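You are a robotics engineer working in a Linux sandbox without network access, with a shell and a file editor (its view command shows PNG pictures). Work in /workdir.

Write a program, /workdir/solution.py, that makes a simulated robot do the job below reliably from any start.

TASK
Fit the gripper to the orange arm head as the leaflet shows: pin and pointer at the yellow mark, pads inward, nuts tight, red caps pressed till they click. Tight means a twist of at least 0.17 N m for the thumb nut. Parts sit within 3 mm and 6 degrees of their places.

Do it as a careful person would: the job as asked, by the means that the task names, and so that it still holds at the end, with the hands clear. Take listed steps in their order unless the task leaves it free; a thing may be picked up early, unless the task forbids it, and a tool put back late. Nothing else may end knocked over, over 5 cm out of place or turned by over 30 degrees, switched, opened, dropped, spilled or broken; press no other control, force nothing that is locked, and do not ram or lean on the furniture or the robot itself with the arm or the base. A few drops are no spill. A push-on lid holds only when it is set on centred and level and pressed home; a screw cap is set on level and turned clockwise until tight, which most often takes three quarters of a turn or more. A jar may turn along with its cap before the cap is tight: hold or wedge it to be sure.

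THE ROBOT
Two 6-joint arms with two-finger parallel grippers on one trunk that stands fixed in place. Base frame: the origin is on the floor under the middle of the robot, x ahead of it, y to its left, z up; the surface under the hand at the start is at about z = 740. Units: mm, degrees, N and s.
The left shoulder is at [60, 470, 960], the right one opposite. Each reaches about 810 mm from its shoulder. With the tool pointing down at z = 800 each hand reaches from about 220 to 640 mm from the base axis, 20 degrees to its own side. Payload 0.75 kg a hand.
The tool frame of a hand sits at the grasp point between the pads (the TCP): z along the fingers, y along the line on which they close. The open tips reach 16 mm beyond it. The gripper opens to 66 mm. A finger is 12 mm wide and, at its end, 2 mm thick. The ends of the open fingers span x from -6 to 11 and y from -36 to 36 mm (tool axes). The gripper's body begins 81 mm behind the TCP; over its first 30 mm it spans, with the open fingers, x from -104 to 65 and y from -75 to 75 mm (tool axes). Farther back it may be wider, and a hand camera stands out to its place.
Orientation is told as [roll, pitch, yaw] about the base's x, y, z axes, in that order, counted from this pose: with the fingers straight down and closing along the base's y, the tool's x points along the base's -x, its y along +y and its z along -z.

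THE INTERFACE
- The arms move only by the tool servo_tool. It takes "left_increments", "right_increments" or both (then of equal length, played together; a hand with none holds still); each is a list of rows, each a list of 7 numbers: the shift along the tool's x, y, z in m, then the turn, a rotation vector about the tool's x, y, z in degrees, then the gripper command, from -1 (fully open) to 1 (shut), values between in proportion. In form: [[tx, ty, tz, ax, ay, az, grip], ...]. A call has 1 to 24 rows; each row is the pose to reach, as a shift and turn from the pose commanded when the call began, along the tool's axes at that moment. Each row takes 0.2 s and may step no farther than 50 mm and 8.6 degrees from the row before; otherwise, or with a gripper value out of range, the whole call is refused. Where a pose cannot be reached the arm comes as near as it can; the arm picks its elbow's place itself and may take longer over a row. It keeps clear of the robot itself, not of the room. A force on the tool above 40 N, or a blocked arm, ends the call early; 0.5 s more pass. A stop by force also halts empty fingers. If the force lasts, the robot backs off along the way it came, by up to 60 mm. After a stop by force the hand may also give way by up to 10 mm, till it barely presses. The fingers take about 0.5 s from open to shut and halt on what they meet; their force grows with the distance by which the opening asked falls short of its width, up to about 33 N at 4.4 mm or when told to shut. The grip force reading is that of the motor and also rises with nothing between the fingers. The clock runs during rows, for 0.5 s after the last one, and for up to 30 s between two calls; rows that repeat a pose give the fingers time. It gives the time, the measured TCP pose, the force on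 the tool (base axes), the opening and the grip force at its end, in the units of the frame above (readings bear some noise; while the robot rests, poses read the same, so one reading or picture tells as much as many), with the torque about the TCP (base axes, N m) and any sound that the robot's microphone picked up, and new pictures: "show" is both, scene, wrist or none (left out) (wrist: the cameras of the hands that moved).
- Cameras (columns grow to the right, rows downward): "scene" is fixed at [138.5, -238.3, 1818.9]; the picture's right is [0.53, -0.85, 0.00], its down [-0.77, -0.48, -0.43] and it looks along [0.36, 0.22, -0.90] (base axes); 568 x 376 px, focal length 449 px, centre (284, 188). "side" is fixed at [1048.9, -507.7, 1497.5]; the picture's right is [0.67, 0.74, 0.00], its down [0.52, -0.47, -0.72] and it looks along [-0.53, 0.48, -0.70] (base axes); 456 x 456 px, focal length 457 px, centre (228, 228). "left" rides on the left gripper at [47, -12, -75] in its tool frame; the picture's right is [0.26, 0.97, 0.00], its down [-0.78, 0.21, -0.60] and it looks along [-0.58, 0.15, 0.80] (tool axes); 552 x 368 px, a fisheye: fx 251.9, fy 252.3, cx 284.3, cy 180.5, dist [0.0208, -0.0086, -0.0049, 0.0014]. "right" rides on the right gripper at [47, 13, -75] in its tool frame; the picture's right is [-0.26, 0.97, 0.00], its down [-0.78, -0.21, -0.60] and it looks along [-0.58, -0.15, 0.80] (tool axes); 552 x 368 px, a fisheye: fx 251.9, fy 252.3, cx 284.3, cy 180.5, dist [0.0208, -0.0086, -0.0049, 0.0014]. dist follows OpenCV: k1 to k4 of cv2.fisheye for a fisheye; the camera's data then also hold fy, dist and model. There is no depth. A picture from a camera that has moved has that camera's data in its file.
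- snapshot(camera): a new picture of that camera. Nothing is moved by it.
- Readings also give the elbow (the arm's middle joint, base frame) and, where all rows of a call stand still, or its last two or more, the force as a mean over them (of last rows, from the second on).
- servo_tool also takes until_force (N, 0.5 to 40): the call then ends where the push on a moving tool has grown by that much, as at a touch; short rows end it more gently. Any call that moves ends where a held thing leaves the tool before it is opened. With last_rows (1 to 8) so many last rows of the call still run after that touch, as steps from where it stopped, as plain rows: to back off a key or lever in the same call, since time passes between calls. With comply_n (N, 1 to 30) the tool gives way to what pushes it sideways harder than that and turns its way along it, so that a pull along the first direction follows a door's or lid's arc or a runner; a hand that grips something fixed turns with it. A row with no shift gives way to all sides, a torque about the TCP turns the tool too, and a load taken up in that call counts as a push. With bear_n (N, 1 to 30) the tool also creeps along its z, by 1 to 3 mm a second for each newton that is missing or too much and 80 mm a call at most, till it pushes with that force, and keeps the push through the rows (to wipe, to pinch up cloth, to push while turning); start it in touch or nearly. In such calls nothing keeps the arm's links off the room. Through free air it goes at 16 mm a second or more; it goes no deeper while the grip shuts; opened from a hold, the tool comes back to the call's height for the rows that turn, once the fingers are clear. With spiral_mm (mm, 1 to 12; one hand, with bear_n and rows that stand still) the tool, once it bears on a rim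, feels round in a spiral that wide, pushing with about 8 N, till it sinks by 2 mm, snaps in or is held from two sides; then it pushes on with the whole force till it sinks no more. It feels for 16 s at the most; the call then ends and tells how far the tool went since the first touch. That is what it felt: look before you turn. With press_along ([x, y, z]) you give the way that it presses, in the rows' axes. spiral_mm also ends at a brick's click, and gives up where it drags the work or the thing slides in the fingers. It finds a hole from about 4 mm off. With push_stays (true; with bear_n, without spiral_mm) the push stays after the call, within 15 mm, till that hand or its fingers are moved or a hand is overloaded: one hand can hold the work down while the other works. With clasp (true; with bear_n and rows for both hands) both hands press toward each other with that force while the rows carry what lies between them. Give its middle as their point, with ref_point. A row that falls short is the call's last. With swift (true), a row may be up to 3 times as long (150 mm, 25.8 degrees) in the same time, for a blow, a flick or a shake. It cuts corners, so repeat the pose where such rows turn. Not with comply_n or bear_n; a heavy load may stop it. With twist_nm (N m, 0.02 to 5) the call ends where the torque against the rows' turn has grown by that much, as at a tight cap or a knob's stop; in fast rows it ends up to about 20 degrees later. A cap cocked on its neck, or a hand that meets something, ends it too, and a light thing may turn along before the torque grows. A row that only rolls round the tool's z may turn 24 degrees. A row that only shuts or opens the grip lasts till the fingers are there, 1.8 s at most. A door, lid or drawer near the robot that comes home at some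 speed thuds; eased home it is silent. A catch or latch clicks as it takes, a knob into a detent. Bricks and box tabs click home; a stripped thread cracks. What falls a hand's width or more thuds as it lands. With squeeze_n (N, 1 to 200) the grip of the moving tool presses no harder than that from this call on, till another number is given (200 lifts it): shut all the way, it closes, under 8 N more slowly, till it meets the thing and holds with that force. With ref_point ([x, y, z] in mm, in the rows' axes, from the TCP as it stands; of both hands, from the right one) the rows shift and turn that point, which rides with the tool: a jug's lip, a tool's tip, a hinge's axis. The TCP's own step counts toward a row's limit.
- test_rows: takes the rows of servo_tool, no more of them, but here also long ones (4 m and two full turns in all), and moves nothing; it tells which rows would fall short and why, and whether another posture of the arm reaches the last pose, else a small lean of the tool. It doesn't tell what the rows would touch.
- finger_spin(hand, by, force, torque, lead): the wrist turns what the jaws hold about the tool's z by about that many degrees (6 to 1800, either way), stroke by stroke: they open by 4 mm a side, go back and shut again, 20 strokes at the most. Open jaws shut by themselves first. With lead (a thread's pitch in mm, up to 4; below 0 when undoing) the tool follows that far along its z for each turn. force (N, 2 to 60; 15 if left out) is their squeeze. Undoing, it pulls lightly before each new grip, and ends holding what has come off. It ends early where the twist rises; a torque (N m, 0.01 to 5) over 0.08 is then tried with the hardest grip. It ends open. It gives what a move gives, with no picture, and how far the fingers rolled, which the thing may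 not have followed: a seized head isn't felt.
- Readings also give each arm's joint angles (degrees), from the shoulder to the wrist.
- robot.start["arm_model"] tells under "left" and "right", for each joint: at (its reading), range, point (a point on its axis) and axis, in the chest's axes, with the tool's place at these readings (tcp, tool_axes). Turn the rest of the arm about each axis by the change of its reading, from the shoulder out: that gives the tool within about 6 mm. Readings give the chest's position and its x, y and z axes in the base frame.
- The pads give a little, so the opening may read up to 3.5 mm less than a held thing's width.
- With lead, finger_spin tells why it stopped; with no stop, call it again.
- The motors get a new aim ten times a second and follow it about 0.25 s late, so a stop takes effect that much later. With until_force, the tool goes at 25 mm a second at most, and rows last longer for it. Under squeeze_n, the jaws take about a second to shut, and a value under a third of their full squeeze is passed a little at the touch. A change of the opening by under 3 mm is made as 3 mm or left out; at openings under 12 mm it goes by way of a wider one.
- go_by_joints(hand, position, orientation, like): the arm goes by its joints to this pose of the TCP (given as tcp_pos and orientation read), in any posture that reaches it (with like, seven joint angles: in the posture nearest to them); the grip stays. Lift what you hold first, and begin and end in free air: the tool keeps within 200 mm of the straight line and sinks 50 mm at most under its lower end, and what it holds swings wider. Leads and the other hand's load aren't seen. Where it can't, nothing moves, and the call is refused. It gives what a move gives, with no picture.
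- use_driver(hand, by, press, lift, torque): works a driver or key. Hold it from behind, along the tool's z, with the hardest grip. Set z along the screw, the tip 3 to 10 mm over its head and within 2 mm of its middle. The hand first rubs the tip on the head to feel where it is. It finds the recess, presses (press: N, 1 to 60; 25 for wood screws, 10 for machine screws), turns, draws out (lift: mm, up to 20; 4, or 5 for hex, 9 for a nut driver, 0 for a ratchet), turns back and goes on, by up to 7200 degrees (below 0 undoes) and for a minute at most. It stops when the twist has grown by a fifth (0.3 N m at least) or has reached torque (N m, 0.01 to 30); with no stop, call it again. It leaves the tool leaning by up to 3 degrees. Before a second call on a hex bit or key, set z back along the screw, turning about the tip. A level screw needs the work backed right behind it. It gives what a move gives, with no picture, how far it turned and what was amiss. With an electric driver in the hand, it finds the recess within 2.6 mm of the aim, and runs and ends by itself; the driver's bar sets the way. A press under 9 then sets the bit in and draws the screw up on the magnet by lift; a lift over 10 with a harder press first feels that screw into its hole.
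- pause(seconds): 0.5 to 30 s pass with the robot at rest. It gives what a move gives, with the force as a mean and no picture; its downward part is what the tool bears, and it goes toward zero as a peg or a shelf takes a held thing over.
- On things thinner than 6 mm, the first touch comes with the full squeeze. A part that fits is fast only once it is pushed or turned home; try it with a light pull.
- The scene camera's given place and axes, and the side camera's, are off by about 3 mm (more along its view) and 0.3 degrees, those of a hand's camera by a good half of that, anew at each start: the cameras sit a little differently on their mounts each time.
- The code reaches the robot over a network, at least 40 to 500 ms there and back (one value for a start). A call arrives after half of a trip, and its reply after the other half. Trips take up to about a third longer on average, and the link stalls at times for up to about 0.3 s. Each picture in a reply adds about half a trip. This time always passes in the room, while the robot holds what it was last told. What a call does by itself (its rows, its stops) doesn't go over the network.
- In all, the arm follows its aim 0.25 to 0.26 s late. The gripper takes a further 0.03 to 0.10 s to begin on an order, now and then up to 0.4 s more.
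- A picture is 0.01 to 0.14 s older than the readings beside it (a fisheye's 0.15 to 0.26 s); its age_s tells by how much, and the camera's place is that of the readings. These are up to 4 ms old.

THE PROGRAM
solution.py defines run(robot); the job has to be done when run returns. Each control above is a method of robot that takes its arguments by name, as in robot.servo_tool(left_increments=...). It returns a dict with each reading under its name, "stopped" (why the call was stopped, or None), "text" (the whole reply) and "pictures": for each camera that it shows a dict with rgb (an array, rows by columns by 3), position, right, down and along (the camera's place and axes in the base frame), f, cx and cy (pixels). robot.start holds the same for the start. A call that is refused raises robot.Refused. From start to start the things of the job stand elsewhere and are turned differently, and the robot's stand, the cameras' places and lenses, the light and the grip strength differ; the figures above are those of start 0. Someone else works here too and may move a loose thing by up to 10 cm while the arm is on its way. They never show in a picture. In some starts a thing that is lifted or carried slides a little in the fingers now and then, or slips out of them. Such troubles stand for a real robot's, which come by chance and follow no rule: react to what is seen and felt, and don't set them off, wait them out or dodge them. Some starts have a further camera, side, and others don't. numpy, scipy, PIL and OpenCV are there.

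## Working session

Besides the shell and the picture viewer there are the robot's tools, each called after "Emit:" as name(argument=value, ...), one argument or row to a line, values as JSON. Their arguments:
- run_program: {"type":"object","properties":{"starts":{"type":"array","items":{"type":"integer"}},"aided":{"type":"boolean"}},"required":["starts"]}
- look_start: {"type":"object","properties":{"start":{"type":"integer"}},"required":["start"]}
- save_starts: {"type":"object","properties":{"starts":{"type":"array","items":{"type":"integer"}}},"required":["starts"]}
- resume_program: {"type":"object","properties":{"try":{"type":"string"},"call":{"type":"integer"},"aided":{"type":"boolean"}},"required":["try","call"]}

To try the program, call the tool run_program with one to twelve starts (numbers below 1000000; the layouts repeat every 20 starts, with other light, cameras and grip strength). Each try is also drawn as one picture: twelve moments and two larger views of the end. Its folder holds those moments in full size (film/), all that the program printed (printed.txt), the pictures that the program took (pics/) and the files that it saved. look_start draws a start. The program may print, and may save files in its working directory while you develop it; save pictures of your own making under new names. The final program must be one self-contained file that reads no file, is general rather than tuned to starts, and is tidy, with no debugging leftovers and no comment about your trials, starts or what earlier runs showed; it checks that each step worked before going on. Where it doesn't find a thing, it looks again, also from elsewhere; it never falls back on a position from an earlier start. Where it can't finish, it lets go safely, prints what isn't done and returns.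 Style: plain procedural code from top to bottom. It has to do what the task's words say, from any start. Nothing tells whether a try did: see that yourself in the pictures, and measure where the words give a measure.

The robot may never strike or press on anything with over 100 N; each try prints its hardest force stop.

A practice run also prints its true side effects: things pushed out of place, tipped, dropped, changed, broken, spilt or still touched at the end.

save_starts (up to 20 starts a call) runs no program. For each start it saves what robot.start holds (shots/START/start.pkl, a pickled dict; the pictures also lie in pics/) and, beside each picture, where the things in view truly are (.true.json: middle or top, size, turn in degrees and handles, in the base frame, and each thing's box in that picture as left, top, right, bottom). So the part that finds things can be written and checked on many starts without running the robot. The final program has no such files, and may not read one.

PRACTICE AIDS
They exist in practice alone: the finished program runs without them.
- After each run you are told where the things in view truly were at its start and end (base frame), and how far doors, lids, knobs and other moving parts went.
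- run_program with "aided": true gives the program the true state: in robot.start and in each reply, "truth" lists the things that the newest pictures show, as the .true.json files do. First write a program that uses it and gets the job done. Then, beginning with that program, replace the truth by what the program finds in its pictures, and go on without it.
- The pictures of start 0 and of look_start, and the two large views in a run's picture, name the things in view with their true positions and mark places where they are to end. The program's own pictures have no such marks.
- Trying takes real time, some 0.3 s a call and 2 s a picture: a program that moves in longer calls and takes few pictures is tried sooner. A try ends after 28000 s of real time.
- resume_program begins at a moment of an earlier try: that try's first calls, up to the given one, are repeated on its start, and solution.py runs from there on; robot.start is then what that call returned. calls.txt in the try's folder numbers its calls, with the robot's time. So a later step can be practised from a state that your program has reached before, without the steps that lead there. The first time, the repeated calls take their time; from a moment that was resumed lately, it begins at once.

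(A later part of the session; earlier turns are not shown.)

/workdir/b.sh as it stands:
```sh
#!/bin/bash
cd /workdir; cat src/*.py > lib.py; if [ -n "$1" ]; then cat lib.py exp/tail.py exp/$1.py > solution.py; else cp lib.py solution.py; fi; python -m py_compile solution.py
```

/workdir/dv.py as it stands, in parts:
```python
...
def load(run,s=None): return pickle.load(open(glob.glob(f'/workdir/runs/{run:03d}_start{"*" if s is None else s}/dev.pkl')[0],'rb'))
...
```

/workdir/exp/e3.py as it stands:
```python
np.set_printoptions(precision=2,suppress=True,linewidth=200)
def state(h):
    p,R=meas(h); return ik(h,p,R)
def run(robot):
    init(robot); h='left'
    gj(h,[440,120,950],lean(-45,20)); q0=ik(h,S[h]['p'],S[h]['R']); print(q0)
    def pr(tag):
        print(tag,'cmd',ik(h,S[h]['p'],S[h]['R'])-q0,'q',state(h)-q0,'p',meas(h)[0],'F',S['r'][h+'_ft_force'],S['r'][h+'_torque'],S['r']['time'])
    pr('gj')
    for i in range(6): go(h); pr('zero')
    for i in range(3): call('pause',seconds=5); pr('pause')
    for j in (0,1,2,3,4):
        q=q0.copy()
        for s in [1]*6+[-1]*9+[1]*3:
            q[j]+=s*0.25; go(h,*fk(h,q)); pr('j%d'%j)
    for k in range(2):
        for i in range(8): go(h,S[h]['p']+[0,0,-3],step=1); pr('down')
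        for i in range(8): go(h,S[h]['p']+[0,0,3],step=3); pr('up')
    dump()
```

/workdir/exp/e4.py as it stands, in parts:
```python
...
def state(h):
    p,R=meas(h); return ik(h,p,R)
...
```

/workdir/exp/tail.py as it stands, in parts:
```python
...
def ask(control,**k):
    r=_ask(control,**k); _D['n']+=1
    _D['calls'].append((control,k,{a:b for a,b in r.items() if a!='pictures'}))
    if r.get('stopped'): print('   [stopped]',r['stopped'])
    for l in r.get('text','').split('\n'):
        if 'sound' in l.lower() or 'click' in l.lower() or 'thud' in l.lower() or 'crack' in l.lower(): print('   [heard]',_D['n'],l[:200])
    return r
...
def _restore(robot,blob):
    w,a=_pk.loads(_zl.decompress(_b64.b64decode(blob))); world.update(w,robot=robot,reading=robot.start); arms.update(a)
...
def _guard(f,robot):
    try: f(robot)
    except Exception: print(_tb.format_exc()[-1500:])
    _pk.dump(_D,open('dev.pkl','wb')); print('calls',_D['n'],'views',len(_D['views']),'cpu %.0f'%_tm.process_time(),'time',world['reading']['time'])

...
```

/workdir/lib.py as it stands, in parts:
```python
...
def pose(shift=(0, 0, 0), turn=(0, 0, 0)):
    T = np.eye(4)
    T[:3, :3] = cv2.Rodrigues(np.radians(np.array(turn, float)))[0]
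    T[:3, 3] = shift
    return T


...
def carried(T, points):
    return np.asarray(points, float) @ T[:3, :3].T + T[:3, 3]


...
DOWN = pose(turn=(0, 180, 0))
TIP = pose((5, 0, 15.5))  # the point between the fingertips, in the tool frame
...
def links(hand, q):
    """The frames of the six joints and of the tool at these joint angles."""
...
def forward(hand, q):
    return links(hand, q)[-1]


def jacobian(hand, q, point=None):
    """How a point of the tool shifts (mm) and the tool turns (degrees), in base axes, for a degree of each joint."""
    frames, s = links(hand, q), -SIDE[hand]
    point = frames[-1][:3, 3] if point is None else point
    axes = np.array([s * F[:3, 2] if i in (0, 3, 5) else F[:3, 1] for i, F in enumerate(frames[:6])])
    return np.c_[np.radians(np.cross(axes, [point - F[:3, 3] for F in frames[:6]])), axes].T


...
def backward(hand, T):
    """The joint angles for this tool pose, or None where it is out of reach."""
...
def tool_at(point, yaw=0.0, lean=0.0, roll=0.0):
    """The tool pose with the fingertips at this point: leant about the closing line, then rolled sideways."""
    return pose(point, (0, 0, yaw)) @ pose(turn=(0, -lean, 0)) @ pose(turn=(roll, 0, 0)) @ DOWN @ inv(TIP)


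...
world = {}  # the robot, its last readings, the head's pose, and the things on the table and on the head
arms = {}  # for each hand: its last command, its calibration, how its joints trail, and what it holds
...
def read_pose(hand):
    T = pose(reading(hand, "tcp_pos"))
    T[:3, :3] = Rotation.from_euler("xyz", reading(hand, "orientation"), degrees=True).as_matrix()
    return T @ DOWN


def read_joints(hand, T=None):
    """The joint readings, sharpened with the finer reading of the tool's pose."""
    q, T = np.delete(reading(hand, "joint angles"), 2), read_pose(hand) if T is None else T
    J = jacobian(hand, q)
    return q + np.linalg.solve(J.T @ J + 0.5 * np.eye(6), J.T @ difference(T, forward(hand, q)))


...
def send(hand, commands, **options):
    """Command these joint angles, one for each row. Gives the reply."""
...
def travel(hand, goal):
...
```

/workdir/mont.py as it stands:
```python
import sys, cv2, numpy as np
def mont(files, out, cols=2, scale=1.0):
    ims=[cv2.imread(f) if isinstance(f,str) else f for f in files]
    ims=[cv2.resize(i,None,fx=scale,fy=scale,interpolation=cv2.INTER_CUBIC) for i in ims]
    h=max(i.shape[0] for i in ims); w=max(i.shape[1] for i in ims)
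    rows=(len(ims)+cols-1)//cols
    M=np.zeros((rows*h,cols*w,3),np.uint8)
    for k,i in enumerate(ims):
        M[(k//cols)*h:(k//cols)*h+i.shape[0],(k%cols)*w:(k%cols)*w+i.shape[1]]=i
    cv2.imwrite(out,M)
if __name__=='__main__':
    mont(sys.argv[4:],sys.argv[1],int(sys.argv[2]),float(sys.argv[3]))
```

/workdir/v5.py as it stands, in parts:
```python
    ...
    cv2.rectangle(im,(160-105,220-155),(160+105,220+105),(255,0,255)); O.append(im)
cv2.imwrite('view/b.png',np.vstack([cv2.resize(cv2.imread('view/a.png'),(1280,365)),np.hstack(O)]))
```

```bash
cd /workdir; head -32 runs/009_start0/printed.txt; sed -n 260,272p runs/009_start0/calls.txt | cut -c1-200; python - <<'EOF'
from dv import *
D=load(9)
for i in range(260,270):
    c,k,r=D['calls'][i]; print(i+1,c,len(k.get('left_increments',[])),r.get('left_tcp_pos'),r.get('left_orientation'),r.get('left_grip_width'),r.get('left_ft_force'),r.get('stopped'),[(t['centre'],t['tilt']) for t in r.get('truth') or [] if 'body' in t['name']])
EOF
```

```text
map 12 nu 0.83/4 nu 0.83/3 pl 0.79/2 fi 0.75/4 ri 0.74/3 bo 0.73/2 wa 0.71/4 fi 0.71/4 wa 0.71/3 pi 0.70/4 ca 0.68/3 ca 0.64/4
 58 choose pin <348.7 77.9 740.0 y0.0 t0.0> left lean24 roll0 cost1.4 
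 73 load v19 f0.71 [-0.6 -1.1  0.7  0.7  1.9 -0.4] w10.6
 82 load v20 f0.70 [ 0.1 -0.1  0.2  0.1  0.5 -0.1] w10.6
 82 measure_head f0.82 [ 0.1  0.4 -0.   0.2  0.1  0. ]
 89 lower 7.5 -> 10.3 xy[ 1.  -0.4]
 92 lower 5.8 -> 7.9 xy[ 0.9 -1.1]
 95 lower 3.4 -> 4.3 xy[ 1.  -1.3]
 96 lower -1.1 -> 2.1 xy[ 1.  -1.1]
 99 lower -1.5 -> -0.2 xy[0.2 0.3]
 104 measure_head f0.85 [ 0.2  0.1 -0.1  0.3  0.   0. ]
 104 inspect 0.87 [-0.1 -0.2 -3.   0.4  0.1 -0. ]
 107 choose ring <383.5 209.3 740.0 y0.0 t0.0> left lean24 roll0 cost1.0 
 122 load v24 f0.90 [-0.2 -1.3 -0.3  0.1 -1.2 -0. ] w26.5
 131 load v25 f0.92 [ 0.2 -0.2  0.1  0.4  0.4 -0.2] w26.5
 131 measure_head f0.83 [0.6 0.1 0.1 0.2 0.1 0.1]
 138 lower 7.5 -> 9.3 xy[-1.  -0.3]
 139 lower 3.0 -> 4.6 xy[-0.1 -1. ]
 140 lower -1.5 -> 1.2 xy[ 0.3 -0.6]
 145 measure_head f0.84 [0.6 0.1 0.3 0.3 0.1 0.1]
 145 inspect 0.93 [-0.4  0.  -2.7  0.2  0.3 -0. ]
 148 choose plate <497.1 270.4 740.6 y116.6 t0.0> left lean-24 roll0 cost1.8 
 163 load v29 f0.86 [ 0.3 -1.6  0.6  0.4  0.7  0.2] w49.5
 173 load v30 f0.89 [-0.2 -0.   0.1  0.3 -0.   0.2] w49.5
 173 measure_head f0.88 [-0.3  2.5  2.3  0.   0.  -0. ]
 176 load v31 f0.88 [ 0.   0.   0.   0.1 -0.   0. ] w49.5
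 176 measure_head f0.97 [ 1.1  1.9 -0.1  0.  -0.  -0. ]
 183 load v32 f0.88 [ 0.   0.  -0.   0.2  0.1  0.1] w49.5
 183 measure_head f0.87 [-0.3  2.   1.8  0.   0.1 -0. ]
 185 load v33 f0.87 [ 0.  0. -0.  0.  0.  0.] w49.5
 185 measure_head f0.98 [ 0.3  1.7 -0.4  0.  -0.  -0. ]
 192 lower 32.5 -> 37.4 xy[2.  1.5]
260 403.8 s servo_tool
261 405.3 s servo_tool
262 406.9 s servo_tool
263 407.1 s snapshot
264 413.1 s servo_tool
265 418.6 s servo_tool
266 419.8 s servo_tool
267 420.9 s servo_tool
268 421.8 s servo_tool
269 423.1 s servo_tool
270 425.4 s servo_tool
271 431.1 s servo_tool
272 434.6 s servo_tool
261 servo_tool 4 [692.9, 282.7, 781.7] [-1.8, -30.8, 0.6] 41.8 [-3.4, 1.8, 0.4] None [([694.0, 284.0, 775.0], 0)]
262 servo_tool 5 [686.4, 281.2, 794.6] [-1.7, -28.8, 0.7] 41.8 [4.7, -1.9, -8.2] None [([687.0, 284.0, 787.0], 1)]
263 snapshot 0 None None None None None [([687.0, 283.0, 787.0], 1)]
264 servo_tool 24 [496.4, 116.5, 963.9] [-1.2, -19.3, 13.6] 41.8 [8.4, -7.0, -3.3] None [([496.0, 121.0, 958.0], 10)]
265 servo_tool 24 [246.1, 91.9, 831.9] [-0.2, -29.3, 32.2] 41.8 [0.2, -1.2, -2.1] None [([244.0, 93.0, 828.0], 1)]
266 servo_tool 3 [246.7, 92.6, 793.7] [-0.2, -29.4, 32.1] 41.8 [0.0, -1.2, -2.9] None [([243.0, 93.0, 789.0], 1)]
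267 servo_tool 9 [247.5, 91.8, 792.0] [-0.6, -29.3, 32.5] 41.8 [0.1, 2.5, 1.1] None [([244.0, 92.0, 788.0], 1)]
268 servo_tool 1 [244.8, 90.4, 799.5] [-0.5, -28.2, 33.0] 41.8 [-0.5, -0.1, -7.4] None [([242.0, 91.0, 795.0], 2)]
269 servo_tool 3 [242.6, 86.1, 813.8] [-1.5, -27.3, 33.4] 46.6 [-0.9, 0.7, -1.9] None [([49.0, 411.0, 74.0], 117)]
270 servo_tool 8 [225.0, 69.9, 880.5] [-3.8, -25.4, 35.0] 46.6 [-0.1, 1.0, -3.2] None [([-82.0, 419.0, 25.0], 144)]
```

View /workdir/runs/009_start0/film.png

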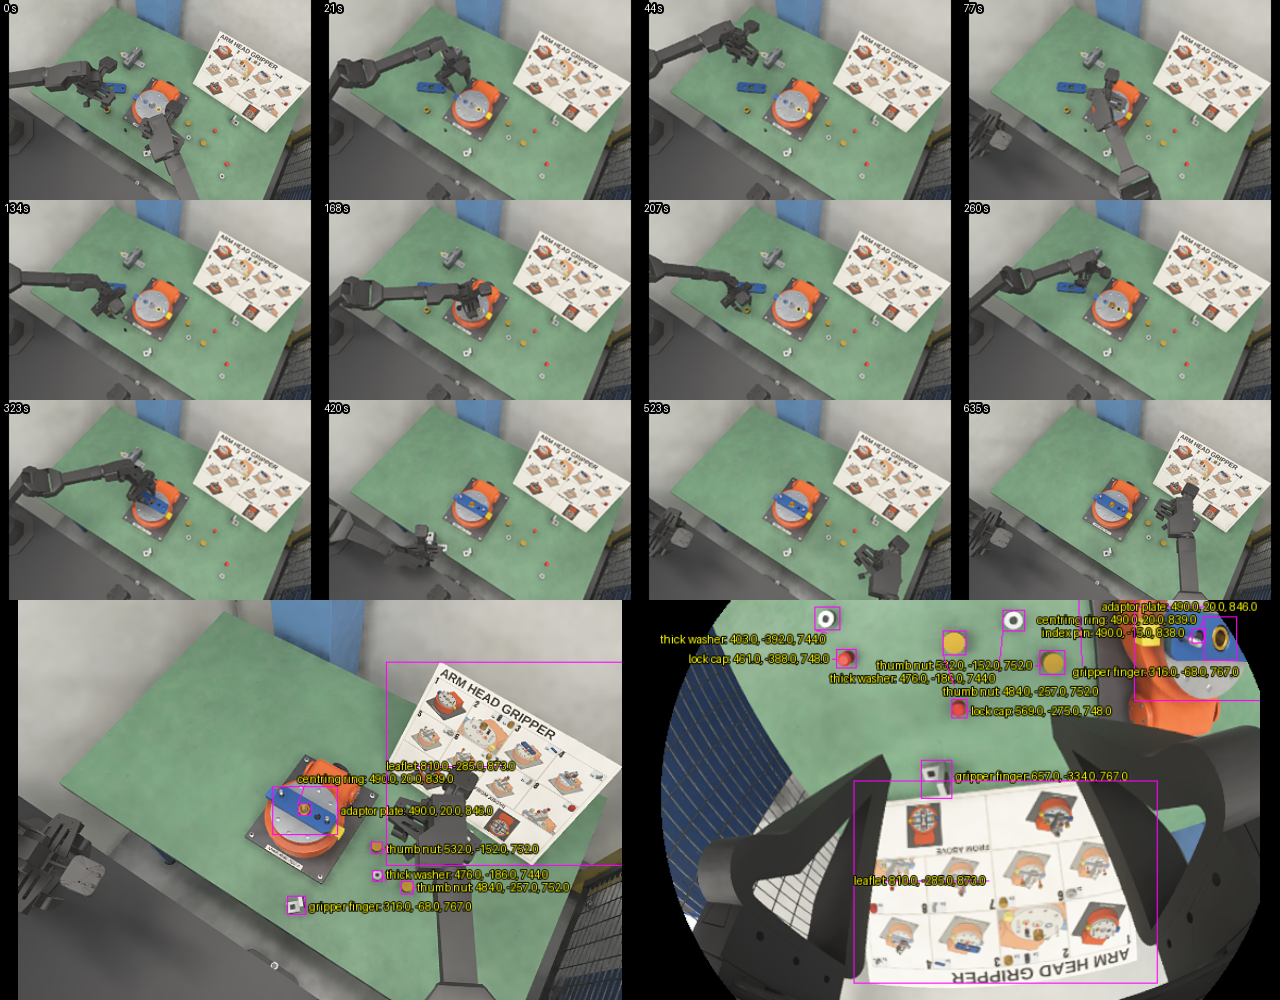

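```bash
cd /workdir; cat > j1.py <<'EOF'
from dv import *
def chain(D):
    sent={}; out=[]
    for n,(c,k,r) in enumerate(D['calls']):
        if c=='go_by_joints':
            T=pose(k['position']); T[:3,:3]=Rotation.from_euler('xyz',k['orientation'],degrees=True).as_matrix(); sent[k['hand']]=T@DOWN; rows=None; h=k['hand']
        elif c=='servo_tool':
            h='left' if 'left_increments' in k else 'right'; rows=k[h+'_increments']
        else: continue
        world['reading']=r
        Q=[backward(h,sent[h])] if rows is None else [backward(h,sent[h]@pose(np.array(x[:3])*1e3,x[3:6])) for x in rows]
        if rows is not None: sent[h]=sent[h]@pose(np.array(rows[-1][:3])*1e3,rows[-1][3:6])
        if r['stopped']: sent[h]=read_pose(h)
        out.append(dict(n=n+1,h=h,Q=Q,q=read_joints(h),t=r['time'],w=r[h+'_grip_width'],F=np.array(r[h+'_ft_force']),g=rows[-1][6] if rows else -1))
    return out
if __name__=='__main__':
    D=load(int(sys.argv[1])); C=chain(D); last={}
    for c in C:
        if c['Q'][-1] is None: print(c['n'],'none'); continue
        if int(sys.argv[2])<=c['n']<=int(sys.argv[3]): print('%3d %s n%2d %5.1f'%(c['n'],c['h'][0],len(c['Q']),c['t']),'dq',' '.join('%6.2f'%x for x in np.clip(c['q']-last[c['h']]['q'],-99,99)),'| q-cmd',' '.join('%5.2f'%x for x in c['q']-c['Q'][-1]),'w%.0f'%c['w'])
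        last[c['h']]=c
EOF
python j1.py 9 56 102; python j1.py 9 253 269
```

```text
 56 l n15 126.5 dq -39.90  43.32 -14.28  27.83 -36.56 -81.85 | q-cmd  0.13  0.30  0.82 -0.28 -0.01  0.22 w66
 57 l n 2 127.6 dq   0.00   0.01  -0.01  -0.17  -0.10  -0.08 | q-cmd  0.00  0.54  0.34 -0.14  0.06 -0.18 w66
 59 l n 1 134.4 dq   0.00   0.07   0.02  -0.24  -0.04  -0.04 | q-cmd  0.00  0.60  0.37 -0.21  0.12 -0.14 w32
 60 l n 5 136.1 dq   4.31  10.07  -0.35   5.42  -9.56  -2.90 | q-cmd -0.23  0.35  1.15  0.14 -0.11 -0.13 w32
 61 l n 2 137.2 dq   0.04  -0.04  -0.51  -0.23  -0.02   0.22 | q-cmd -0.25  0.89  0.69 -0.08 -0.02  0.02 w32
 62 l n 2 138.2 dq  -0.00   0.02   0.55  -0.28   0.27   0.10 | q-cmd -0.33  1.03 -0.06 -0.13  0.27 -0.10 w32
 64 l n 2 139.6 dq   0.09   0.29   0.06  -0.02  -0.65  -0.02 | q-cmd -0.30  0.27  1.12 -0.04 -0.26 -0.02 w32
 65 l n 2 140.7 dq   0.00   0.19  -0.34  -0.29   0.35   0.07 | q-cmd -0.02  0.38  0.96 -0.50  0.19  0.16 w32
 66 l n 2 141.8 dq   0.01   0.02  -0.05   0.10   0.17  -0.04 | q-cmd  0.00  0.71  1.00 -0.66  0.02  0.15 w32
 67 l n 1 143.2 dq  -0.01   0.04  -0.08   0.31   0.22  -0.12 | q-cmd -0.01  0.73  0.44  0.23  0.06 -0.24 w28
 68 l n 6 145.2 dq  -0.05   2.82   0.35   2.67  -2.78  -2.85 | q-cmd  0.37  0.45  0.13 -0.37  0.03  0.32 w28
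 69 l n 2 146.2 dq  -0.02   0.01  -0.28  -1.28   0.32   0.56 | q-cmd  0.37  1.05  0.88 -0.47  0.16  0.45 w28
 70 l n 2 147.3 dq  -0.01  -0.02  -0.00   0.78  -0.15  -0.34 | q-cmd -0.44  0.71  0.96  0.11 -0.09 -0.43 w28
 71 l n 4 148.8 dq   0.03  -0.02  -0.01  -0.05   0.30   0.14 | q-cmd  0.03  0.71  0.49 -0.23  0.15  0.03 w11
 72 l n 5 150.5 dq  -0.27  -3.24   0.15  -2.72   3.07   3.24 | q-cmd  0.22  1.68  1.08 -0.44  0.14 -0.07 w11
 74 l n24 156.4 dq   4.08  11.70 -46.87 -32.64  17.47  82.30 | q-cmd -0.37  0.40  1.46  0.31  0.08 -0.59 w11
 75 l n 4 157.9 dq   0.32   3.28   1.18  -2.11  -5.48   5.34 | q-cmd -0.34  0.62  0.26  0.12  0.19 -0.39 w11
 76 l n 2 159.0 dq   0.04   0.35  -0.09  -0.26  -0.33   0.23 | q-cmd -0.35  0.77  1.20 -0.04  0.13 -0.26 w11
 77 l n 2 160.0 dq   0.06   0.03  -0.11   0.17   0.03   0.12 | q-cmd -0.34  1.93  0.62 -0.05  0.08  0.04 w11
 78 l n 2 161.1 dq   0.01  -0.05   0.48  -0.00  -0.37   0.01 | q-cmd  0.01  2.07  0.66  0.14 -0.32 -0.06 w11
 79 l n 2 162.2 dq  -0.01  -0.03  -0.07  -0.34   0.06  -0.05 | q-cmd  0.00  2.32  1.39 -0.02 -0.05 -0.13 w11
 80 l n 2 163.3 dq   0.14  -0.20  -0.21  -0.05   0.10   0.28 | q-cmd -0.25  2.34  1.25 -0.26 -0.02  0.21 w11
 81 l n 2 164.5 dq  -0.10  -0.03  -0.00   0.40   0.31  -0.28 | q-cmd  0.23  1.65  0.51  0.19  0.36 -0.09 w11
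 83 l n 2 165.9 dq  -0.03   0.00  -0.01  -0.37  -0.24   0.16 | q-cmd  0.27  0.81  0.44 -0.11  0.21  0.03 w11
 84 l n 2 166.9 dq  -0.00   0.18   0.04   0.15   0.01   0.13 | q-cmd -0.02  0.81  0.33  0.15  0.39 -0.00 w11
 85 l n 2 168.0 dq  -0.00   0.02   0.00   0.02  -0.21  -0.10 | q-cmd -0.02  1.55  0.23  0.44  0.34 -0.24 w11
 86 l n 2 169.1 dq   0.01  -0.01   0.21  -0.57  -0.22   0.06 | q-cmd -0.00  2.30  0.26  0.09  0.16 -0.07 w11
 87 l n 2 170.2 dq   0.01  -0.04   0.04   0.18   0.20   0.03 | q-cmd -0.32  2.38  0.17 -0.40  0.25 -0.11 w11
 88 l n 2 171.2 dq   0.01  -0.06   0.06   0.01   0.24   0.00 | q-cmd -0.35  2.38  0.19 -0.15  0.52 -0.13 w11
 89 l n 4 172.8 dq   0.08   0.08   0.91  -0.18  -1.88   0.45 | q-cmd -0.30  0.70  0.05 -0.02  0.54  0.16 w11
 90 l n 2 173.9 dq  -0.07  -0.56   0.04   0.21   0.21  -0.11 | q-cmd  0.30  1.93  1.20  0.05 -0.01 -0.01 w11
 91 l n 2 175.0 dq  -0.04   0.20   0.00  -0.17  -0.45  -0.01 | q-cmd -0.03  0.45  1.30 -0.33  0.11  0.20 w11
 92 l n 5 176.7 dq   0.07   0.77  -0.39   0.34   0.21  -0.25 | q-cmd -0.30  0.37  1.11 -0.11  0.03  0.17 w11
 93 l n 2 177.8 dq   0.01  -0.13   0.38  -0.10  -0.19   0.05 | q-cmd  0.40  2.33 -0.17  0.17 -0.15  0.00 w11
 94 l n 2 178.8 dq  -0.02  -0.25   0.30  -0.00  -0.02  -0.01 | q-cmd  0.49  2.50 -0.13 -0.13 -0.41 -0.06 w11
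 95 l n 3 180.1 dq   0.03   0.14   0.47  -0.12  -0.72   0.05 | q-cmd  0.58  0.71 -0.22  0.23 -0.05  0.28 w11
 96 l n 3 181.4 dq  -0.00   0.10   0.27  -0.05  -0.43   0.02 | q-cmd  0.57  0.52 -0.29  0.22  0.14  0.26 w11
 97 l n 2 182.5 dq   0.10   0.02  -0.84  -0.04   1.04   0.01 | q-cmd -0.47  2.62  0.40 -0.17  0.41 -0.04 w11
 98 l n 2 183.6 dq  -0.05   0.50  -0.01   0.01  -0.30  -0.03 | q-cmd -0.05  1.08 -0.47 -0.12  0.08 -0.08 w11
 99 l n 2 184.6 dq   0.01  -0.02   0.23   0.00  -0.24   0.13 | q-cmd -0.53  1.91 -0.75  0.30  0.51 -0.36 w11
100 l n 1 185.5 dq  -0.03  -0.02   0.05   0.08  -0.09   0.07 | q-cmd -0.03  1.89  0.01 -0.05  0.05  0.02 w11
101 l n 3 187.2 dq  -0.03   0.01   0.49   0.31  -0.08  -0.02 | q-cmd -0.03  1.92  0.44  0.18  0.06 -0.07 w18
102 l n 8 189.5 dq   0.33  -7.55   5.20   0.34   2.22   0.27 | q-cmd -0.32  2.18  0.25  0.20 -0.19 -0.08 w18
254 l n 2 396.6 dq  -0.33   0.61   0.28  -0.09  -0.46   0.00 | q-cmd  0.08  0.59  0.35  0.43 -0.09 -0.68 w56
255 l n 2 397.7 dq   0.01  -0.23   0.08  -0.28   0.56   0.24 | q-cmd -0.27  2.25  0.15  0.26  0.43 -0.51 w56
256 l n 2 398.7 dq   0.18  -0.04   0.18  -0.28  -0.46   0.44 | q-cmd -0.33  2.25  0.27  0.01  0.14 -0.10 w56
257 l n 1 399.6 dq   0.01  -0.03   0.11   0.19  -0.12   0.30 | q-cmd  0.01  1.41  0.69 -0.16  0.05  0.07 w56
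258 l n 6 401.6 dq   0.08   2.09   0.72  -0.89  -2.81   0.75 | q-cmd -0.33  0.75  0.43  0.12  0.17 -0.11 w56
259 l n 2 402.7 dq  -0.20  -0.11   0.05   0.67  -0.36  -0.11 | q-cmd  0.17  2.29  1.07  0.32 -0.19 -0.34 w56
260 l n 2 403.8 dq  -0.01  -0.18   0.04  -0.62  -0.09   0.17 | q-cmd -0.30  2.21  0.76 -0.05 -0.12 -0.06 w56
261 l n 4 405.3 dq  -0.02  -0.05  -0.01   0.16   0.13  -0.13 | q-cmd -0.02  1.36  0.69 -0.21  0.18 -0.36 w42
262 l n 5 406.9 dq   0.21  -1.61  -0.11   1.48   3.57  -1.03 | q-cmd -0.31  3.36  1.35  0.15  0.06  0.13 w42
264 l n24 413.1 dq  25.35 -20.80   3.04  -4.31  34.05  34.04 | q-cmd -0.17  3.06  0.16  0.75  0.01 -0.65 w42
265 l n24 418.6 dq  32.01  -4.65  38.48 -14.44  -9.57  64.21 | q-cmd -0.26  0.90  0.10  0.66 -0.33 -0.08 w42
266 l n 3 419.8 dq  -0.06   4.53   0.84  -1.51  -4.63   3.02 | q-cmd -0.32  0.37  0.35  0.65 -0.26 -0.53 w42
267 l n 9 420.9 dq  -0.07   0.23  -0.05  -0.17  -0.38   0.47 | q-cmd -0.09 -1.72  0.25  1.76  0.51 -1.30 w42
268 l n 1 421.8 dq  -0.08  -1.09  -0.25   1.59   0.69  -1.00 | q-cmd -0.08  0.49  0.58  1.68  0.59 -1.17 w42
269 l n 3 423.1 dq   0.19  -1.89  -0.29   0.92   0.80  -0.84 | q-cmd  0.19 -0.31  0.55  1.01  0.70 -1.01 w47
```

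```bash
cd /workdir; python - <<'EOF'
from dv import *
D=load(9)
for i in (265,266,267): print(D['calls'][i][2]['text'][:420].replace('\n',' | '),'\n')
import collections
print(collections.Counter(l[:70] for c in D['calls'] for l in c[2]['text'].split('\n') if not l.startswith(('left_','right_','time','chest'))).most_common(12))
EOF
cat > j2.py <<'EOF'
from j1 import *
import matplotlib; matplotlib.use('Agg'); import matplotlib.pyplot as plt
def lever(h,q):
    F=links(h,q); pts=[((F[1][:3,3]+F[2][:3,3])/2,2,1.0),((F[2][:3,3]+F[3][:3,3])/2,3,1.0),(carried(F[6],[0,0,-150]),6,1.2)]
    return -sum(m*jacobian(h,q,p)[2]*(np.arange(6)<n) for p,n,m in pts)
fig,ax=plt.subplots(2,6,figsize=(19,8))
for row,sets in enumerate([[(9,0)],[(8,s) for s in (21,22,24,26,27,28,29)]]):
  for r,s in sets:
    C=chain(load(r,s)); last={}
    for c in C:
        p=last.get(c['h']); last[c['h']]=c
        if p is None or c['Q'][-1] is None or c['g']>.9 or p['g']>.9: continue
        Q=np.array([p['Q'][-1]]+c['Q']); L=lever(c['h'],c['q']); e=c['q']-Q[-1]
        for j in range(6):
            d=np.diff(Q[:,j]); k=np.nonzero(abs(d)>.02)[0]
            if len(k)==0 or abs(c['q'][j]-p['q'][j])<.15 or (len(d)>2 and not(np.all(d[-3:]>=0) or np.all(d[-3:]<=0))): continue
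            fast=abs(d[-1])>1.5 and len(d)>2
            ax[row,j].plot(L[j],e[j],'x' if fast else '.',color='r' if d[k[-1]]>0 else 'b')
for a in ax.ravel(): a.grid()
plt.tight_layout(); plt.savefig('view/a.png',dpi=80)
EOF
python j2.py 2>&1 | tail -3
```

```text
time: 419.8 | left_tcp_pos: [246.7, 92.6, 793.7] | left_orientation: [-0.2, -29.4, 32.1] | left_ft_force: [0.0, -1.2, -2.9] | left_torque: [0.08, 0.05, 0.02] | left_grip_width: 41.8 | left_grip_force: 33.5 | left_joint angles: [76.5, 35.0, 0.0, 97.7, -32.1, 61.2, 127.6] | left_elbow: [112.3, 254.9, 1172.0] | right_tcp_pos: [92.7, -219.7, 1048.3] | right_orientation: [3.8, -0.7, 79.2] | right_ft_force: [1.4, 0.5, 0.4] | right_torque: [0.02,  

time: 420.9 | left_tcp_pos: [247.5, 91.8, 792.0] | left_orientation: [-0.6, -29.3, 32.5] | left_ft_force: [0.1, 2.5, 1.1] | left_torque: [-0.23, 0.37, 0.04] | left_grip_width: 41.8 | left_grip_force: 33.0 | left_joint angles: [76.4, 35.2, 0.0, 97.7, -32.3, 60.9, 128.1] | left_elbow: [111.9, 254.0, 1170.9] | left hand out of reach, approached as far as the arm can: row 2 (row 2: the arm would meet the robot's body; short by 3.0 mm and  

time: 421.8 | left_tcp_pos: [244.8, 90.4, 799.5] | left_orientation: [-0.5, -28.2, 33.0] | left_ft_force: [-0.5, -0.1, -7.4] | left_torque: [-0.07, -0.03, 0.0] | left_grip_width: 41.8 | left_grip_force: 32.4 | left_joint angles: [76.3, 34.1, 0.0, 97.5, -30.7, 61.6, 127.1] | left_elbow: [112.3, 258.9, 1175.1] | right_tcp_pos: [92.7, -219.7, 1048.3] | right_orientation: [3.8, -0.7, 79.2] | right_ft_force: [0.0, -0.5, -0.3] | right_torque: [0. 

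[('taken', 63), ("left joints allow a turn about the tool's z of: [290.0, -50.0]", 42), ("left joints allow a turn about the tool's z of: [300.0, -50.0]", 36), ("left joints allow a turn about the tool's z of: [170.0, -170.0]", 30), ("left joints allow a turn about the tool's z of: [180.0, -170.0]", 28), ("left joints allow a turn about the tool's z of: [200.0, -140.0]", 19), ("left joints allow a turn about the tool's z of: [140.0, -200.0]", 17), ("right joints allow a turn about the tool's z of: [140.0, -200.0]", 11), ("left joints allow a turn about the tool's z of: [90.0, -260.0]", 9), ("right joints allow a turn about the tool's z of: [170.0, -170.0]", 8), ("left joints allow a turn about the tool's z of: [70.0, -280.0]", 8), ("left joints allow a turn about the tool's z of: [200.0, -150.0]", 8)]
    import matplotlib; matplotlib.use('Agg'); import matplotlib.pyplot as plt
    ^^^^^^^^^^^^^^^^^
ModuleNotFoundError: No module named 'matplotlib'
```

```bash
cd /workdir; cat > plot.py <<'EOF'
import cv2,numpy as np
def scatter(pts,title='',W=330,H=330,step=None):
    im=np.full((H,W,3),255,np.uint8)
    if not pts: return im
    a=np.array([p[:2] for p in pts]); lo,hi=a.min(0),a.max(0); pad=(hi-lo)*.07+1e-6; lo,hi=lo-pad,hi+pad
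    f=lambda x,y:(int((x-lo[0])/(hi[0]-lo[0])*W),int(H-(y-lo[1])/(hi[1]-lo[1])*H))
    for ax in (0,1):
        st=10**np.floor(np.log10((hi-lo)[ax]/2.5)); st*= 5 if (hi-lo)[ax]/st>18 else 2 if (hi-lo)[ax]/st>8 else 1
        for v in np.arange(np.ceil(lo[ax]/st),hi[ax]/st)*st:
            p,q=(f(v,lo[1]),f(v,hi[1])) if ax==0 else (f(lo[0],v),f(hi[0],v)); cv2.line(im,p,q,(220,220,220)); cv2.putText(im,'%g'%round(v,3),(p[0]+1,p[1]-2),0,.35,(0,0,0))
    for x,y,c,m in pts: cv2.drawMarker(im,f(x,y),c,cv2.MARKER_TILTED_CROSS,5) if m else cv2.circle(im,f(x,y),2,c,-1)
    cv2.putText(im,title,(60,14),0,.45,(0,0,0)); cv2.rectangle(im,(0,0),(W-1,H-1),(0,0,0)); return im
EOF
python - <<'EOF'
s=open('j2.py').read()
s=s.replace("import matplotlib; matplotlib.use('Agg'); import matplotlib.pyplot as plt","from plot import scatter").replace("fig,ax=plt.subplots(2,6,figsize=(19,8))","P=[[] for _ in range(12)]")
s=s.replace("ax[row,j].plot(L[j],e[j],'x' if fast else '.',color='r' if d[k[-1]]>0 else 'b')","P[row*6+j].append((L[j] if j else c['q'][0],e[j],(0,0,255) if d[k[-1]]>0 else (255,0,0),fast))")
s=s[:s.index("for a in ax")]+"mont([scatter(p,'q%d'%(i%6),260,330) for i,p in enumerate(P)],'view/a.png',6)\n"
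open('j2.py','w').write(s)
EOF
python j2.py; python - <<'EOF'
from dv import *
import re
D=load(9)
for i,c in enumerate(D['calls']):
    for l in c[2]['text'].split('\n'):
        if 'reach' in l or 'short' in l: print(i+1,l[:400])
EOF
```

```text
267 left hand out of reach, approached as far as the arm can: row 2 (row 2: the arm would meet the robot's body; short by 3.0 mm and 0.0 degrees)
```

View /workdir/view/a.png

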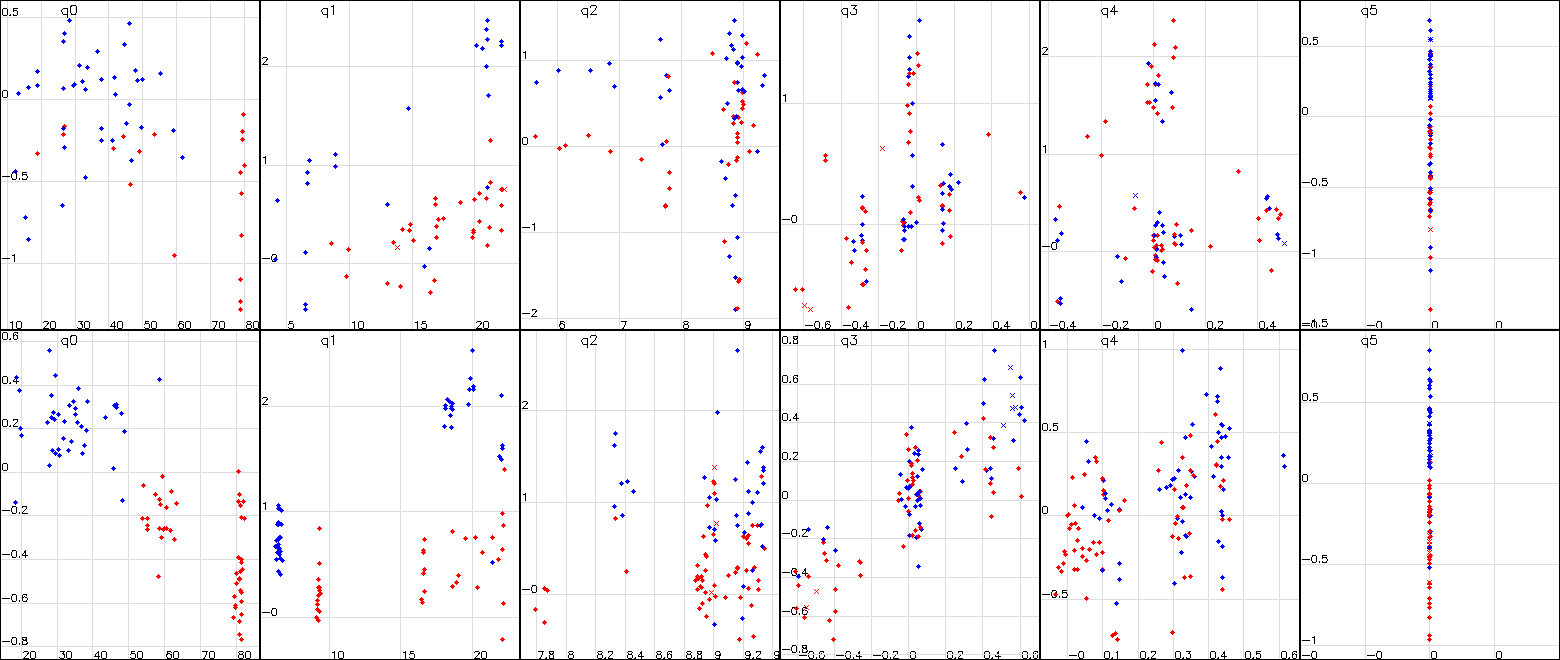

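```bash
cd /workdir; cat > j3.py <<'EOF'
from j1 import *
D=load(int(sys.argv[1])); C=[c for c in chain(D) if int(sys.argv[2])<=c['n']<=int(sys.argv[3])]
for p,c in zip(C,C[1:]):
    print('%3d n%2d'%(c['n'],len(c['Q'])),' | '.join('%5.2f %5.2f %5.2f'%(np.clip(c['Q'][-1][j]-p['Q'][-1][j],-9,9),np.clip(c['q'][j]-p['q'][j],-9,9),c['q'][j]-c['Q'][-1][j]) for j in range(6)))
EOF
echo "dcmd dq err"; python j3.py 9 108 137; python j3.py 9 166 191
```

```text
dcmd dq err
109 n 5  5.26  5.10 -0.16 |  9.00  9.00  0.51 |  2.20  2.00 -0.02 |  6.72  6.81 -0.15 | -9.00 -9.00 -0.19 | -4.99 -5.03 -0.06
110 n 2 -0.51  0.01  0.36 | -1.98 -0.92  1.57 |  0.14  0.17  0.01 | -0.34 -0.28 -0.09 |  0.49  0.61 -0.07 |  0.16  0.08 -0.14
111 n 2 -0.19 -0.15  0.40 |  1.77  0.54  0.34 | -0.72  0.04  0.77 |  0.00  0.22  0.13 |  0.03 -0.13 -0.24 |  0.17  0.01 -0.30
113 n 2 -0.20 -0.25  0.35 |  0.53  0.59  0.40 | -0.25 -0.04  0.99 |  0.22  0.22  0.13 | -0.13 -0.20 -0.31 | -0.20 -0.24 -0.34
114 n 2  0.78  0.22 -0.21 | -1.33 -0.09  1.64 | -0.08 -0.18  0.89 |  0.02 -0.53 -0.42 | -0.20  0.13  0.03 | -0.24  0.23  0.14
115 n 2 -0.49  0.00  0.27 |  0.61 -0.01  1.01 | -0.05 -0.08  0.86 | -0.21  0.21  0.00 |  0.13  0.10 -0.01 |  0.23 -0.02 -0.11
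116 n 1  0.27  0.02  0.02 | -0.01 -0.02  1.00 |  0.37  0.00  0.49 |  0.21 -0.30 -0.50 |  0.10  0.04 -0.07 | -0.02  0.23  0.13
117 n 6 -0.38 -0.12  0.28 |  3.81  3.05  0.24 |  0.55  0.16  0.11 |  2.33  2.61 -0.22 | -2.82 -2.80 -0.05 | -3.31 -3.30  0.14
118 n 2  0.26 -0.04 -0.03 |  0.00  0.11  0.35 | -0.36 -0.03  0.45 | -0.01 -0.30 -0.50 |  0.05  0.14  0.03 |  0.23  0.45  0.35
119 n 2  0.32  0.09 -0.26 |  0.10  0.06  0.31 | -0.50 -0.20  0.75 | -0.30 -0.15 -0.35 |  0.14  0.11  0.00 |  0.11  0.05  0.29
120 n 4 -0.26  0.02  0.02 | -0.64 -0.01  0.94 |  0.33 -0.03  0.38 | -0.15 -0.26 -0.47 |  0.11  0.15  0.04 |  0.33  0.22  0.18
121 n 5 -0.31  0.01  0.33 | -4.97 -4.20  1.71 |  0.39  0.03  0.02 | -2.71 -2.68 -0.44 |  3.40  3.48  0.12 |  3.89  3.90  0.19
123 n24  9.00  9.00 -0.23 |  7.20  5.90  0.42 | -9.00 -9.00  1.37 | -9.00 -9.00  0.15 |  9.00  9.00  0.13 |  9.00  9.00 -0.29
124 n11  6.01  5.94 -0.29 |  9.00  9.00  0.60 | -6.58 -7.87  0.07 | -8.46 -8.57  0.04 | -9.00 -9.00  0.66 |  9.00  9.00 -0.25
125 n 2 -0.68 -0.10  0.28 |  0.05  0.12  0.67 | -0.94  0.10  1.11 | -0.10 -0.01  0.13 | -0.46 -0.68  0.44 |  0.11 -0.01 -0.37
126 n 2  0.29  0.03  0.02 | -1.36 -0.01  2.02 | -0.10 -0.06  1.15 | -0.08 -0.09  0.12 | -0.07 -0.24  0.27 |  0.11  0.24 -0.24
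127 n 2  0.03 -0.00 -0.01 | -0.25 -0.26  2.02 |  1.03  0.61  0.74 | -0.08  0.08  0.28 |  0.15 -0.08  0.05 | -0.27  0.06  0.10
128 n 2  0.00  0.02  0.01 | -0.03 -0.03  2.02 | -1.04 -0.63  1.14 | -0.16 -0.27  0.17 | -0.08  0.33  0.45 |  0.06 -0.04 -0.00
129 n 2  0.32 -0.05 -0.37 |  1.38 -0.02  0.62 |  0.24 -0.03  0.87 |  0.34  0.43  0.27 |  0.09 -0.28  0.08 | -0.04 -0.31 -0.28
130 n 2 -0.37  0.02  0.02 |  0.04  0.02  0.60 |  0.42  0.03  0.48 | -0.06 -0.19  0.13 |  0.05  0.09  0.12 |  0.06  0.03 -0.31
132 n 2  0.42 -0.01 -0.41 |  0.27  0.25  0.58 |  0.04  0.02  0.46 | -0.34 -0.09  0.38 | -0.16 -0.01  0.27 | -0.32 -0.09 -0.08
133 n 2  0.05  0.05 -0.40 |  0.03  0.22  0.77 | -0.31  0.00  0.77 | -0.27 -0.67 -0.02 | -0.16 -0.21  0.22 |  0.30  0.24 -0.14
134 n 2  0.11  0.10 -0.42 | -1.47 -0.02  2.22 |  0.35 -0.03  0.40 |  0.21  0.31  0.08 |  0.12  0.41  0.51 |  0.14  0.19 -0.09
135 n 2 -0.44  0.03  0.04 | -0.12 -0.03  2.30 | -0.73 -0.09  1.05 | -0.10 -0.15  0.03 |  0.05  0.01  0.46 | -0.17  0.01  0.09
136 n 2  0.02 -0.02  0.01 | -0.07 -0.22  2.15 | -0.04 -0.03  1.06 | -0.10  0.04  0.18 | -0.21 -0.64  0.03 |  0.01 -0.04  0.04
137 n 2 -0.01  0.02  0.04 | -0.03 -0.08  2.09 |  1.03  0.22  0.24 | -0.11 -0.24  0.05 |  0.03  0.44  0.45 | -0.04  0.06  0.13
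167 n 2 -0.58 -0.01  0.30 |  0.28  0.45  0.91 |  0.29 -0.03  0.16 |  0.17  0.50 -0.16 |  0.29  0.32  0.11 |  0.38 -0.03 -0.13
168 n 2 -0.10 -0.05  0.34 | -1.51 -0.04  2.37 |  0.08  0.21  0.30 | -0.63 -0.41  0.05 | -0.05  0.12  0.28 | -0.03  0.13  0.03
169 n 2  0.73  0.00 -0.38 | -0.03 -0.02  2.39 | -0.57  0.02  0.88 |  0.06 -0.01 -0.01 | -0.24 -0.29  0.22 |  0.13 -0.06 -0.16
170 n 2  0.04  0.05 -0.37 | -0.08 -0.06  2.40 |  0.26  0.11  0.73 | -0.01 -0.01 -0.02 | -0.06 -0.30 -0.01 | -0.06  0.02 -0.07
171 n 2 -0.37  0.02  0.02 | -0.14 -0.30  2.23 |  0.52  0.79  1.01 | -0.01 -0.27 -0.27 |  0.24  0.32  0.07 |  0.02 -0.02 -0.11
172 n 2 -0.38 -0.02  0.38 |  1.46  0.01  0.78 | -0.62 -0.07  1.57 |  0.10  0.24 -0.14 | -0.39 -0.66 -0.20 | -0.02 -0.00 -0.10
174 n 2 -0.23 -0.22  0.39 | -1.83  0.02  2.63 |  0.21 -0.05  1.31 |  0.26  0.06 -0.34 |  0.73  0.94  0.00 | -0.00  0.05 -0.05
175 n 2 -0.04 -0.03  0.39 | -0.16 -0.09  2.71 | -0.72 -0.66  1.37 |  0.24  0.13 -0.45 |  0.10  0.11  0.01 |  0.05 -0.08 -0.18
177 n 2 -0.07 -0.17  0.30 |  2.23  0.07  0.54 | -0.43 -0.07  1.74 |  0.18  0.46 -0.17 |  0.11 -0.34 -0.44 | -0.08 -0.07 -0.17
178 n 2  0.65 -0.00 -0.36 |  0.26  0.55  0.83 |  0.52 -0.06  1.15 | -0.38 -0.31 -0.10 | -0.35  0.25  0.16 | -0.07  0.04 -0.06
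179 n 2  0.11  0.03 -0.44 | -1.98 -0.18  2.63 | -0.75 -0.99  0.91 | -0.01 -0.30 -0.40 |  0.26  0.18  0.08 |  0.04  0.13  0.04
180 n 2  0.08  0.13 -0.39 |  2.01 -0.00  0.62 |  0.48  0.50  0.94 | -0.01  0.10 -0.28 |  0.41  0.13 -0.19 |  0.13 -0.05 -0.15
181 n 2 -0.84 -0.22  0.23 |  0.13  0.16  0.64 |  0.08 -0.01  0.84 |  0.19  0.10 -0.37 | -0.25  0.13  0.19 | -0.05  0.05 -0.04
182 n 2  0.60 -0.01 -0.39 | -0.93  0.01  1.59 | -0.16 -0.10  0.91 |  0.12  0.12 -0.37 | -0.15 -0.13  0.21 |  0.05  0.08 -0.02
184 n 2  0.18  0.22 -0.35 | -1.19 -0.17  2.62 |  0.26  0.02  0.67 |  0.14  0.09 -0.41 |  0.68  0.40 -0.08 |  0.08 -0.04 -0.13
186 n 2 -0.73  0.01  0.39 |  2.37  0.44  0.69 |  0.03 -0.04  0.60 | -0.24 -0.11 -0.28 | -0.61 -0.53  0.01 | -0.45  0.06  0.38
187 n 2 -0.03 -0.12  0.30 | -2.00  0.12  2.81 |  0.15 -0.00  0.45 |  0.21  0.21 -0.28 |  0.20  0.57  0.38 | -0.07 -0.17  0.28
188 n 2  0.64  0.00 -0.34 | -0.06 -0.29  2.58 | -0.39  0.03  0.87 | -0.15 -0.02 -0.15 | -0.11 -0.46  0.04 |  0.38 -0.01 -0.11
189 n 2  0.05  0.00 -0.39 |  2.02  0.22  0.78 |  0.52  0.19  0.53 | -0.02 -0.02 -0.15 | -0.07 -0.18 -0.07 | -0.01  0.04 -0.06
190 n 2  0.07  0.09 -0.37 | -2.04 -0.20  2.62 |  0.13  0.21  0.62 | -0.02 -0.16 -0.30 | -0.17  0.20  0.29 |  0.04 -0.12 -0.22
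191 n 2 -0.39  0.05  0.07 |  0.93 -0.16  1.54 | -0.41 -0.01  1.01 |  0.14  0.04 -0.40 | -0.03 -0.12  0.20 | -0.12 -0.04 -0.14
```

```bash
cd /workdir; cat > j4.py <<'EOF'
from j1 import *
D=load(9); state(D); C={c['n']:c for c in chain(D)}; V={v['call']:v for v in D['views']}
for n in range(124,138):
    if n in C: r=D['calls'][n-1][2]; print(n,r['time'],np.delete(r['left_joint angles'],2),C[n]['q'],r['left_tcp_pos'],r['left_orientation'])
    elif n in V: print(n,' '*45,V[n]['joints'],'snapshot',V[n]['lens'].get('age_s'))
d=np.array([V[n]['joints']-C[n-1]['q'] for n in V if n-1 in C and 'joints' in V[n]]); print('snapshot - reading',d.std(0),abs(d).max(0))
EOF
python j4.py; grep -n "pause\|snapshot" exp/e3.py exp/e4.py exp/e2.py | head
```

```text
124 228.0 [45.8 44.2 59.6  1.1 54.4  0.7] [45.77 44.18 59.56  1.14 54.36  0.7 ] [488.6, 25.1, 877.1] [-1.5, -21.9, -44.3]
125 229.1 [45.7 44.3 59.6  1.1 53.7  0.7] [45.67 44.3  59.66  1.13 53.68  0.69] [490.5, 24.8, 876.0] [-1.5, -22.4, -44.2]
126 230.2 [45.7 44.3 59.6  1.  53.5  0.9] [45.7  44.29 59.6   1.04 53.44  0.93] [491.2, 24.0, 876.8] [-1.5, -22.7, -44.0]
127 231.3 [45.7 44.  60.2  1.1 53.4  1. ] [45.69 44.03 60.21  1.12 53.36  0.99] [489.6, 25.4, 875.8] [-1.6, -22.4, -43.9]
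128 232.3 [45.7 44.  59.6  0.8 53.7  0.9] [45.71 44.   59.58  0.85 53.69  0.96] [491.3, 24.5, 879.7] [-1.3, -22.7, -44.1]
129 233.4 [45.7 44.  59.6  1.3 53.4  0.6] [45.65 43.98 59.56  1.28 53.4   0.65] [491.6, 23.3, 880.5] [-1.6, -23.0, -44.1]
130 234.5 [45.7 44.  59.6  1.1 53.5  0.6] [45.68 44.   59.58  1.09 53.49  0.68] [491.5, 23.8, 880.0] [-1.4, -22.9, -44.2]
131                                               [45.59 44.07 59.47  1.02 53.4   0.61] snapshot 0.242
132 235.9 [45.7 44.3 59.6  1.  53.5  0.6] [45.66 44.25 59.61  0.99 53.48  0.58] [491.5, 24.4, 877.2] [-1.3, -22.7, -44.4]
133 237.0 [45.7 44.5 59.6  0.3 53.3  0.8] [45.71 44.46 59.61  0.33 53.27  0.82] [492.7, 25.1, 875.1] [-0.7, -22.7, -44.6]
134 238.1 [45.8 44.5 59.6  0.6 53.7  1. ] [45.81 44.45 59.58  0.64 53.68  1.01] [490.5, 24.6, 874.9] [-1.1, -22.3, -44.3]
135 239.1 [45.8 44.4 59.5  0.5 53.7  1. ] [45.84 44.41 59.5   0.48 53.68  1.03] [490.9, 24.4, 875.8] [-0.9, -22.4, -44.4]
136 240.2 [45.8 44.2 59.5  0.5 53.1  1. ] [45.82 44.2  59.47  0.52 53.05  0.99] [492.7, 22.7, 879.2] [-1.0, -23.3, -44.4]
137 241.3 [45.8 44.1 59.7  0.3 53.5  1. ] [45.84 44.11 59.69  0.28 53.49  1.05] [491.4, 24.6, 878.1] [-0.7, -22.7, -44.5]
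snapshot - reading [0.06 0.07 0.12 0.05 0.09 0.04] [0.15 0.21 0.29 0.12 0.27 0.11]
exp/e3.py:11:    for i in range(3): call('pause',seconds=5); pr('pause')
exp/e2.py:27:        call('pause',seconds=1); rep(h,'pause')
```

```bash
cd /workdir; cat > mk.py <<'EOF'
import sys,pickle,zlib,base64,glob
D=pickle.load(open(glob.glob(f'/workdir/runs/{int(sys.argv[1]):03d}_start{sys.argv[2]}/dev.pkl')[0],'rb'))
n,b=D['states'][int(sys.argv[3])]; print('states at',[s[0] for s in D['states']],'-> call',n)
open('/workdir/exp/blob.py','w').write('_BLOB=%r; _N0=%d\n'%(base64.b64encode(zlib.compress(b)).decode(),n))
EOF
sed -i 's|cat lib.py exp/tail.py exp/$1.py|cat lib.py exp/tail.py exp/blob.py exp/$1.py|' b.sh
python mk.py 9 0 1
cat > exp/t4.py <<'EOF'
def _main(robot):
    _restore(robot,_BLOB); h='left'; arm=arms[h]
    travel(h,tool_at((490,20,885),-45,24))
    def pr(t): print('%-8s'%t,' '.join('%5.2f'%x for x in read_joints(h)-q0),'| cmd',' '.join('%5.2f'%x for x in arm['command']-q0),'| tip',(forward(h,read_joints(h))@TIP-T0)[:3,3].round(1))
    q0=read_joints(h); T0=forward(h,q0)@TIP; pr('start')
    for i in range(4): send(h,[arm['command']]); pr('still')
    for i in range(2): ask('pause',seconds=1); pr('pause')
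    for j,steps in ((4,[-.1]*6+[.1]*7),(1,[-.5]*4+[-.1]*4+[1.,.5,.1,.1,.1,.1]),(0,[.3,.3]+[.05]*5)):
        for d in steps: send(h,[arm['command']+d*np.eye(6)[j]]); pr('q%d %.2f'%(j,d))
def run(robot): _guard(_main,robot)
EOF
./b.sh t4
```

```text
states at [54, 104, 145, 245] -> call 104
```

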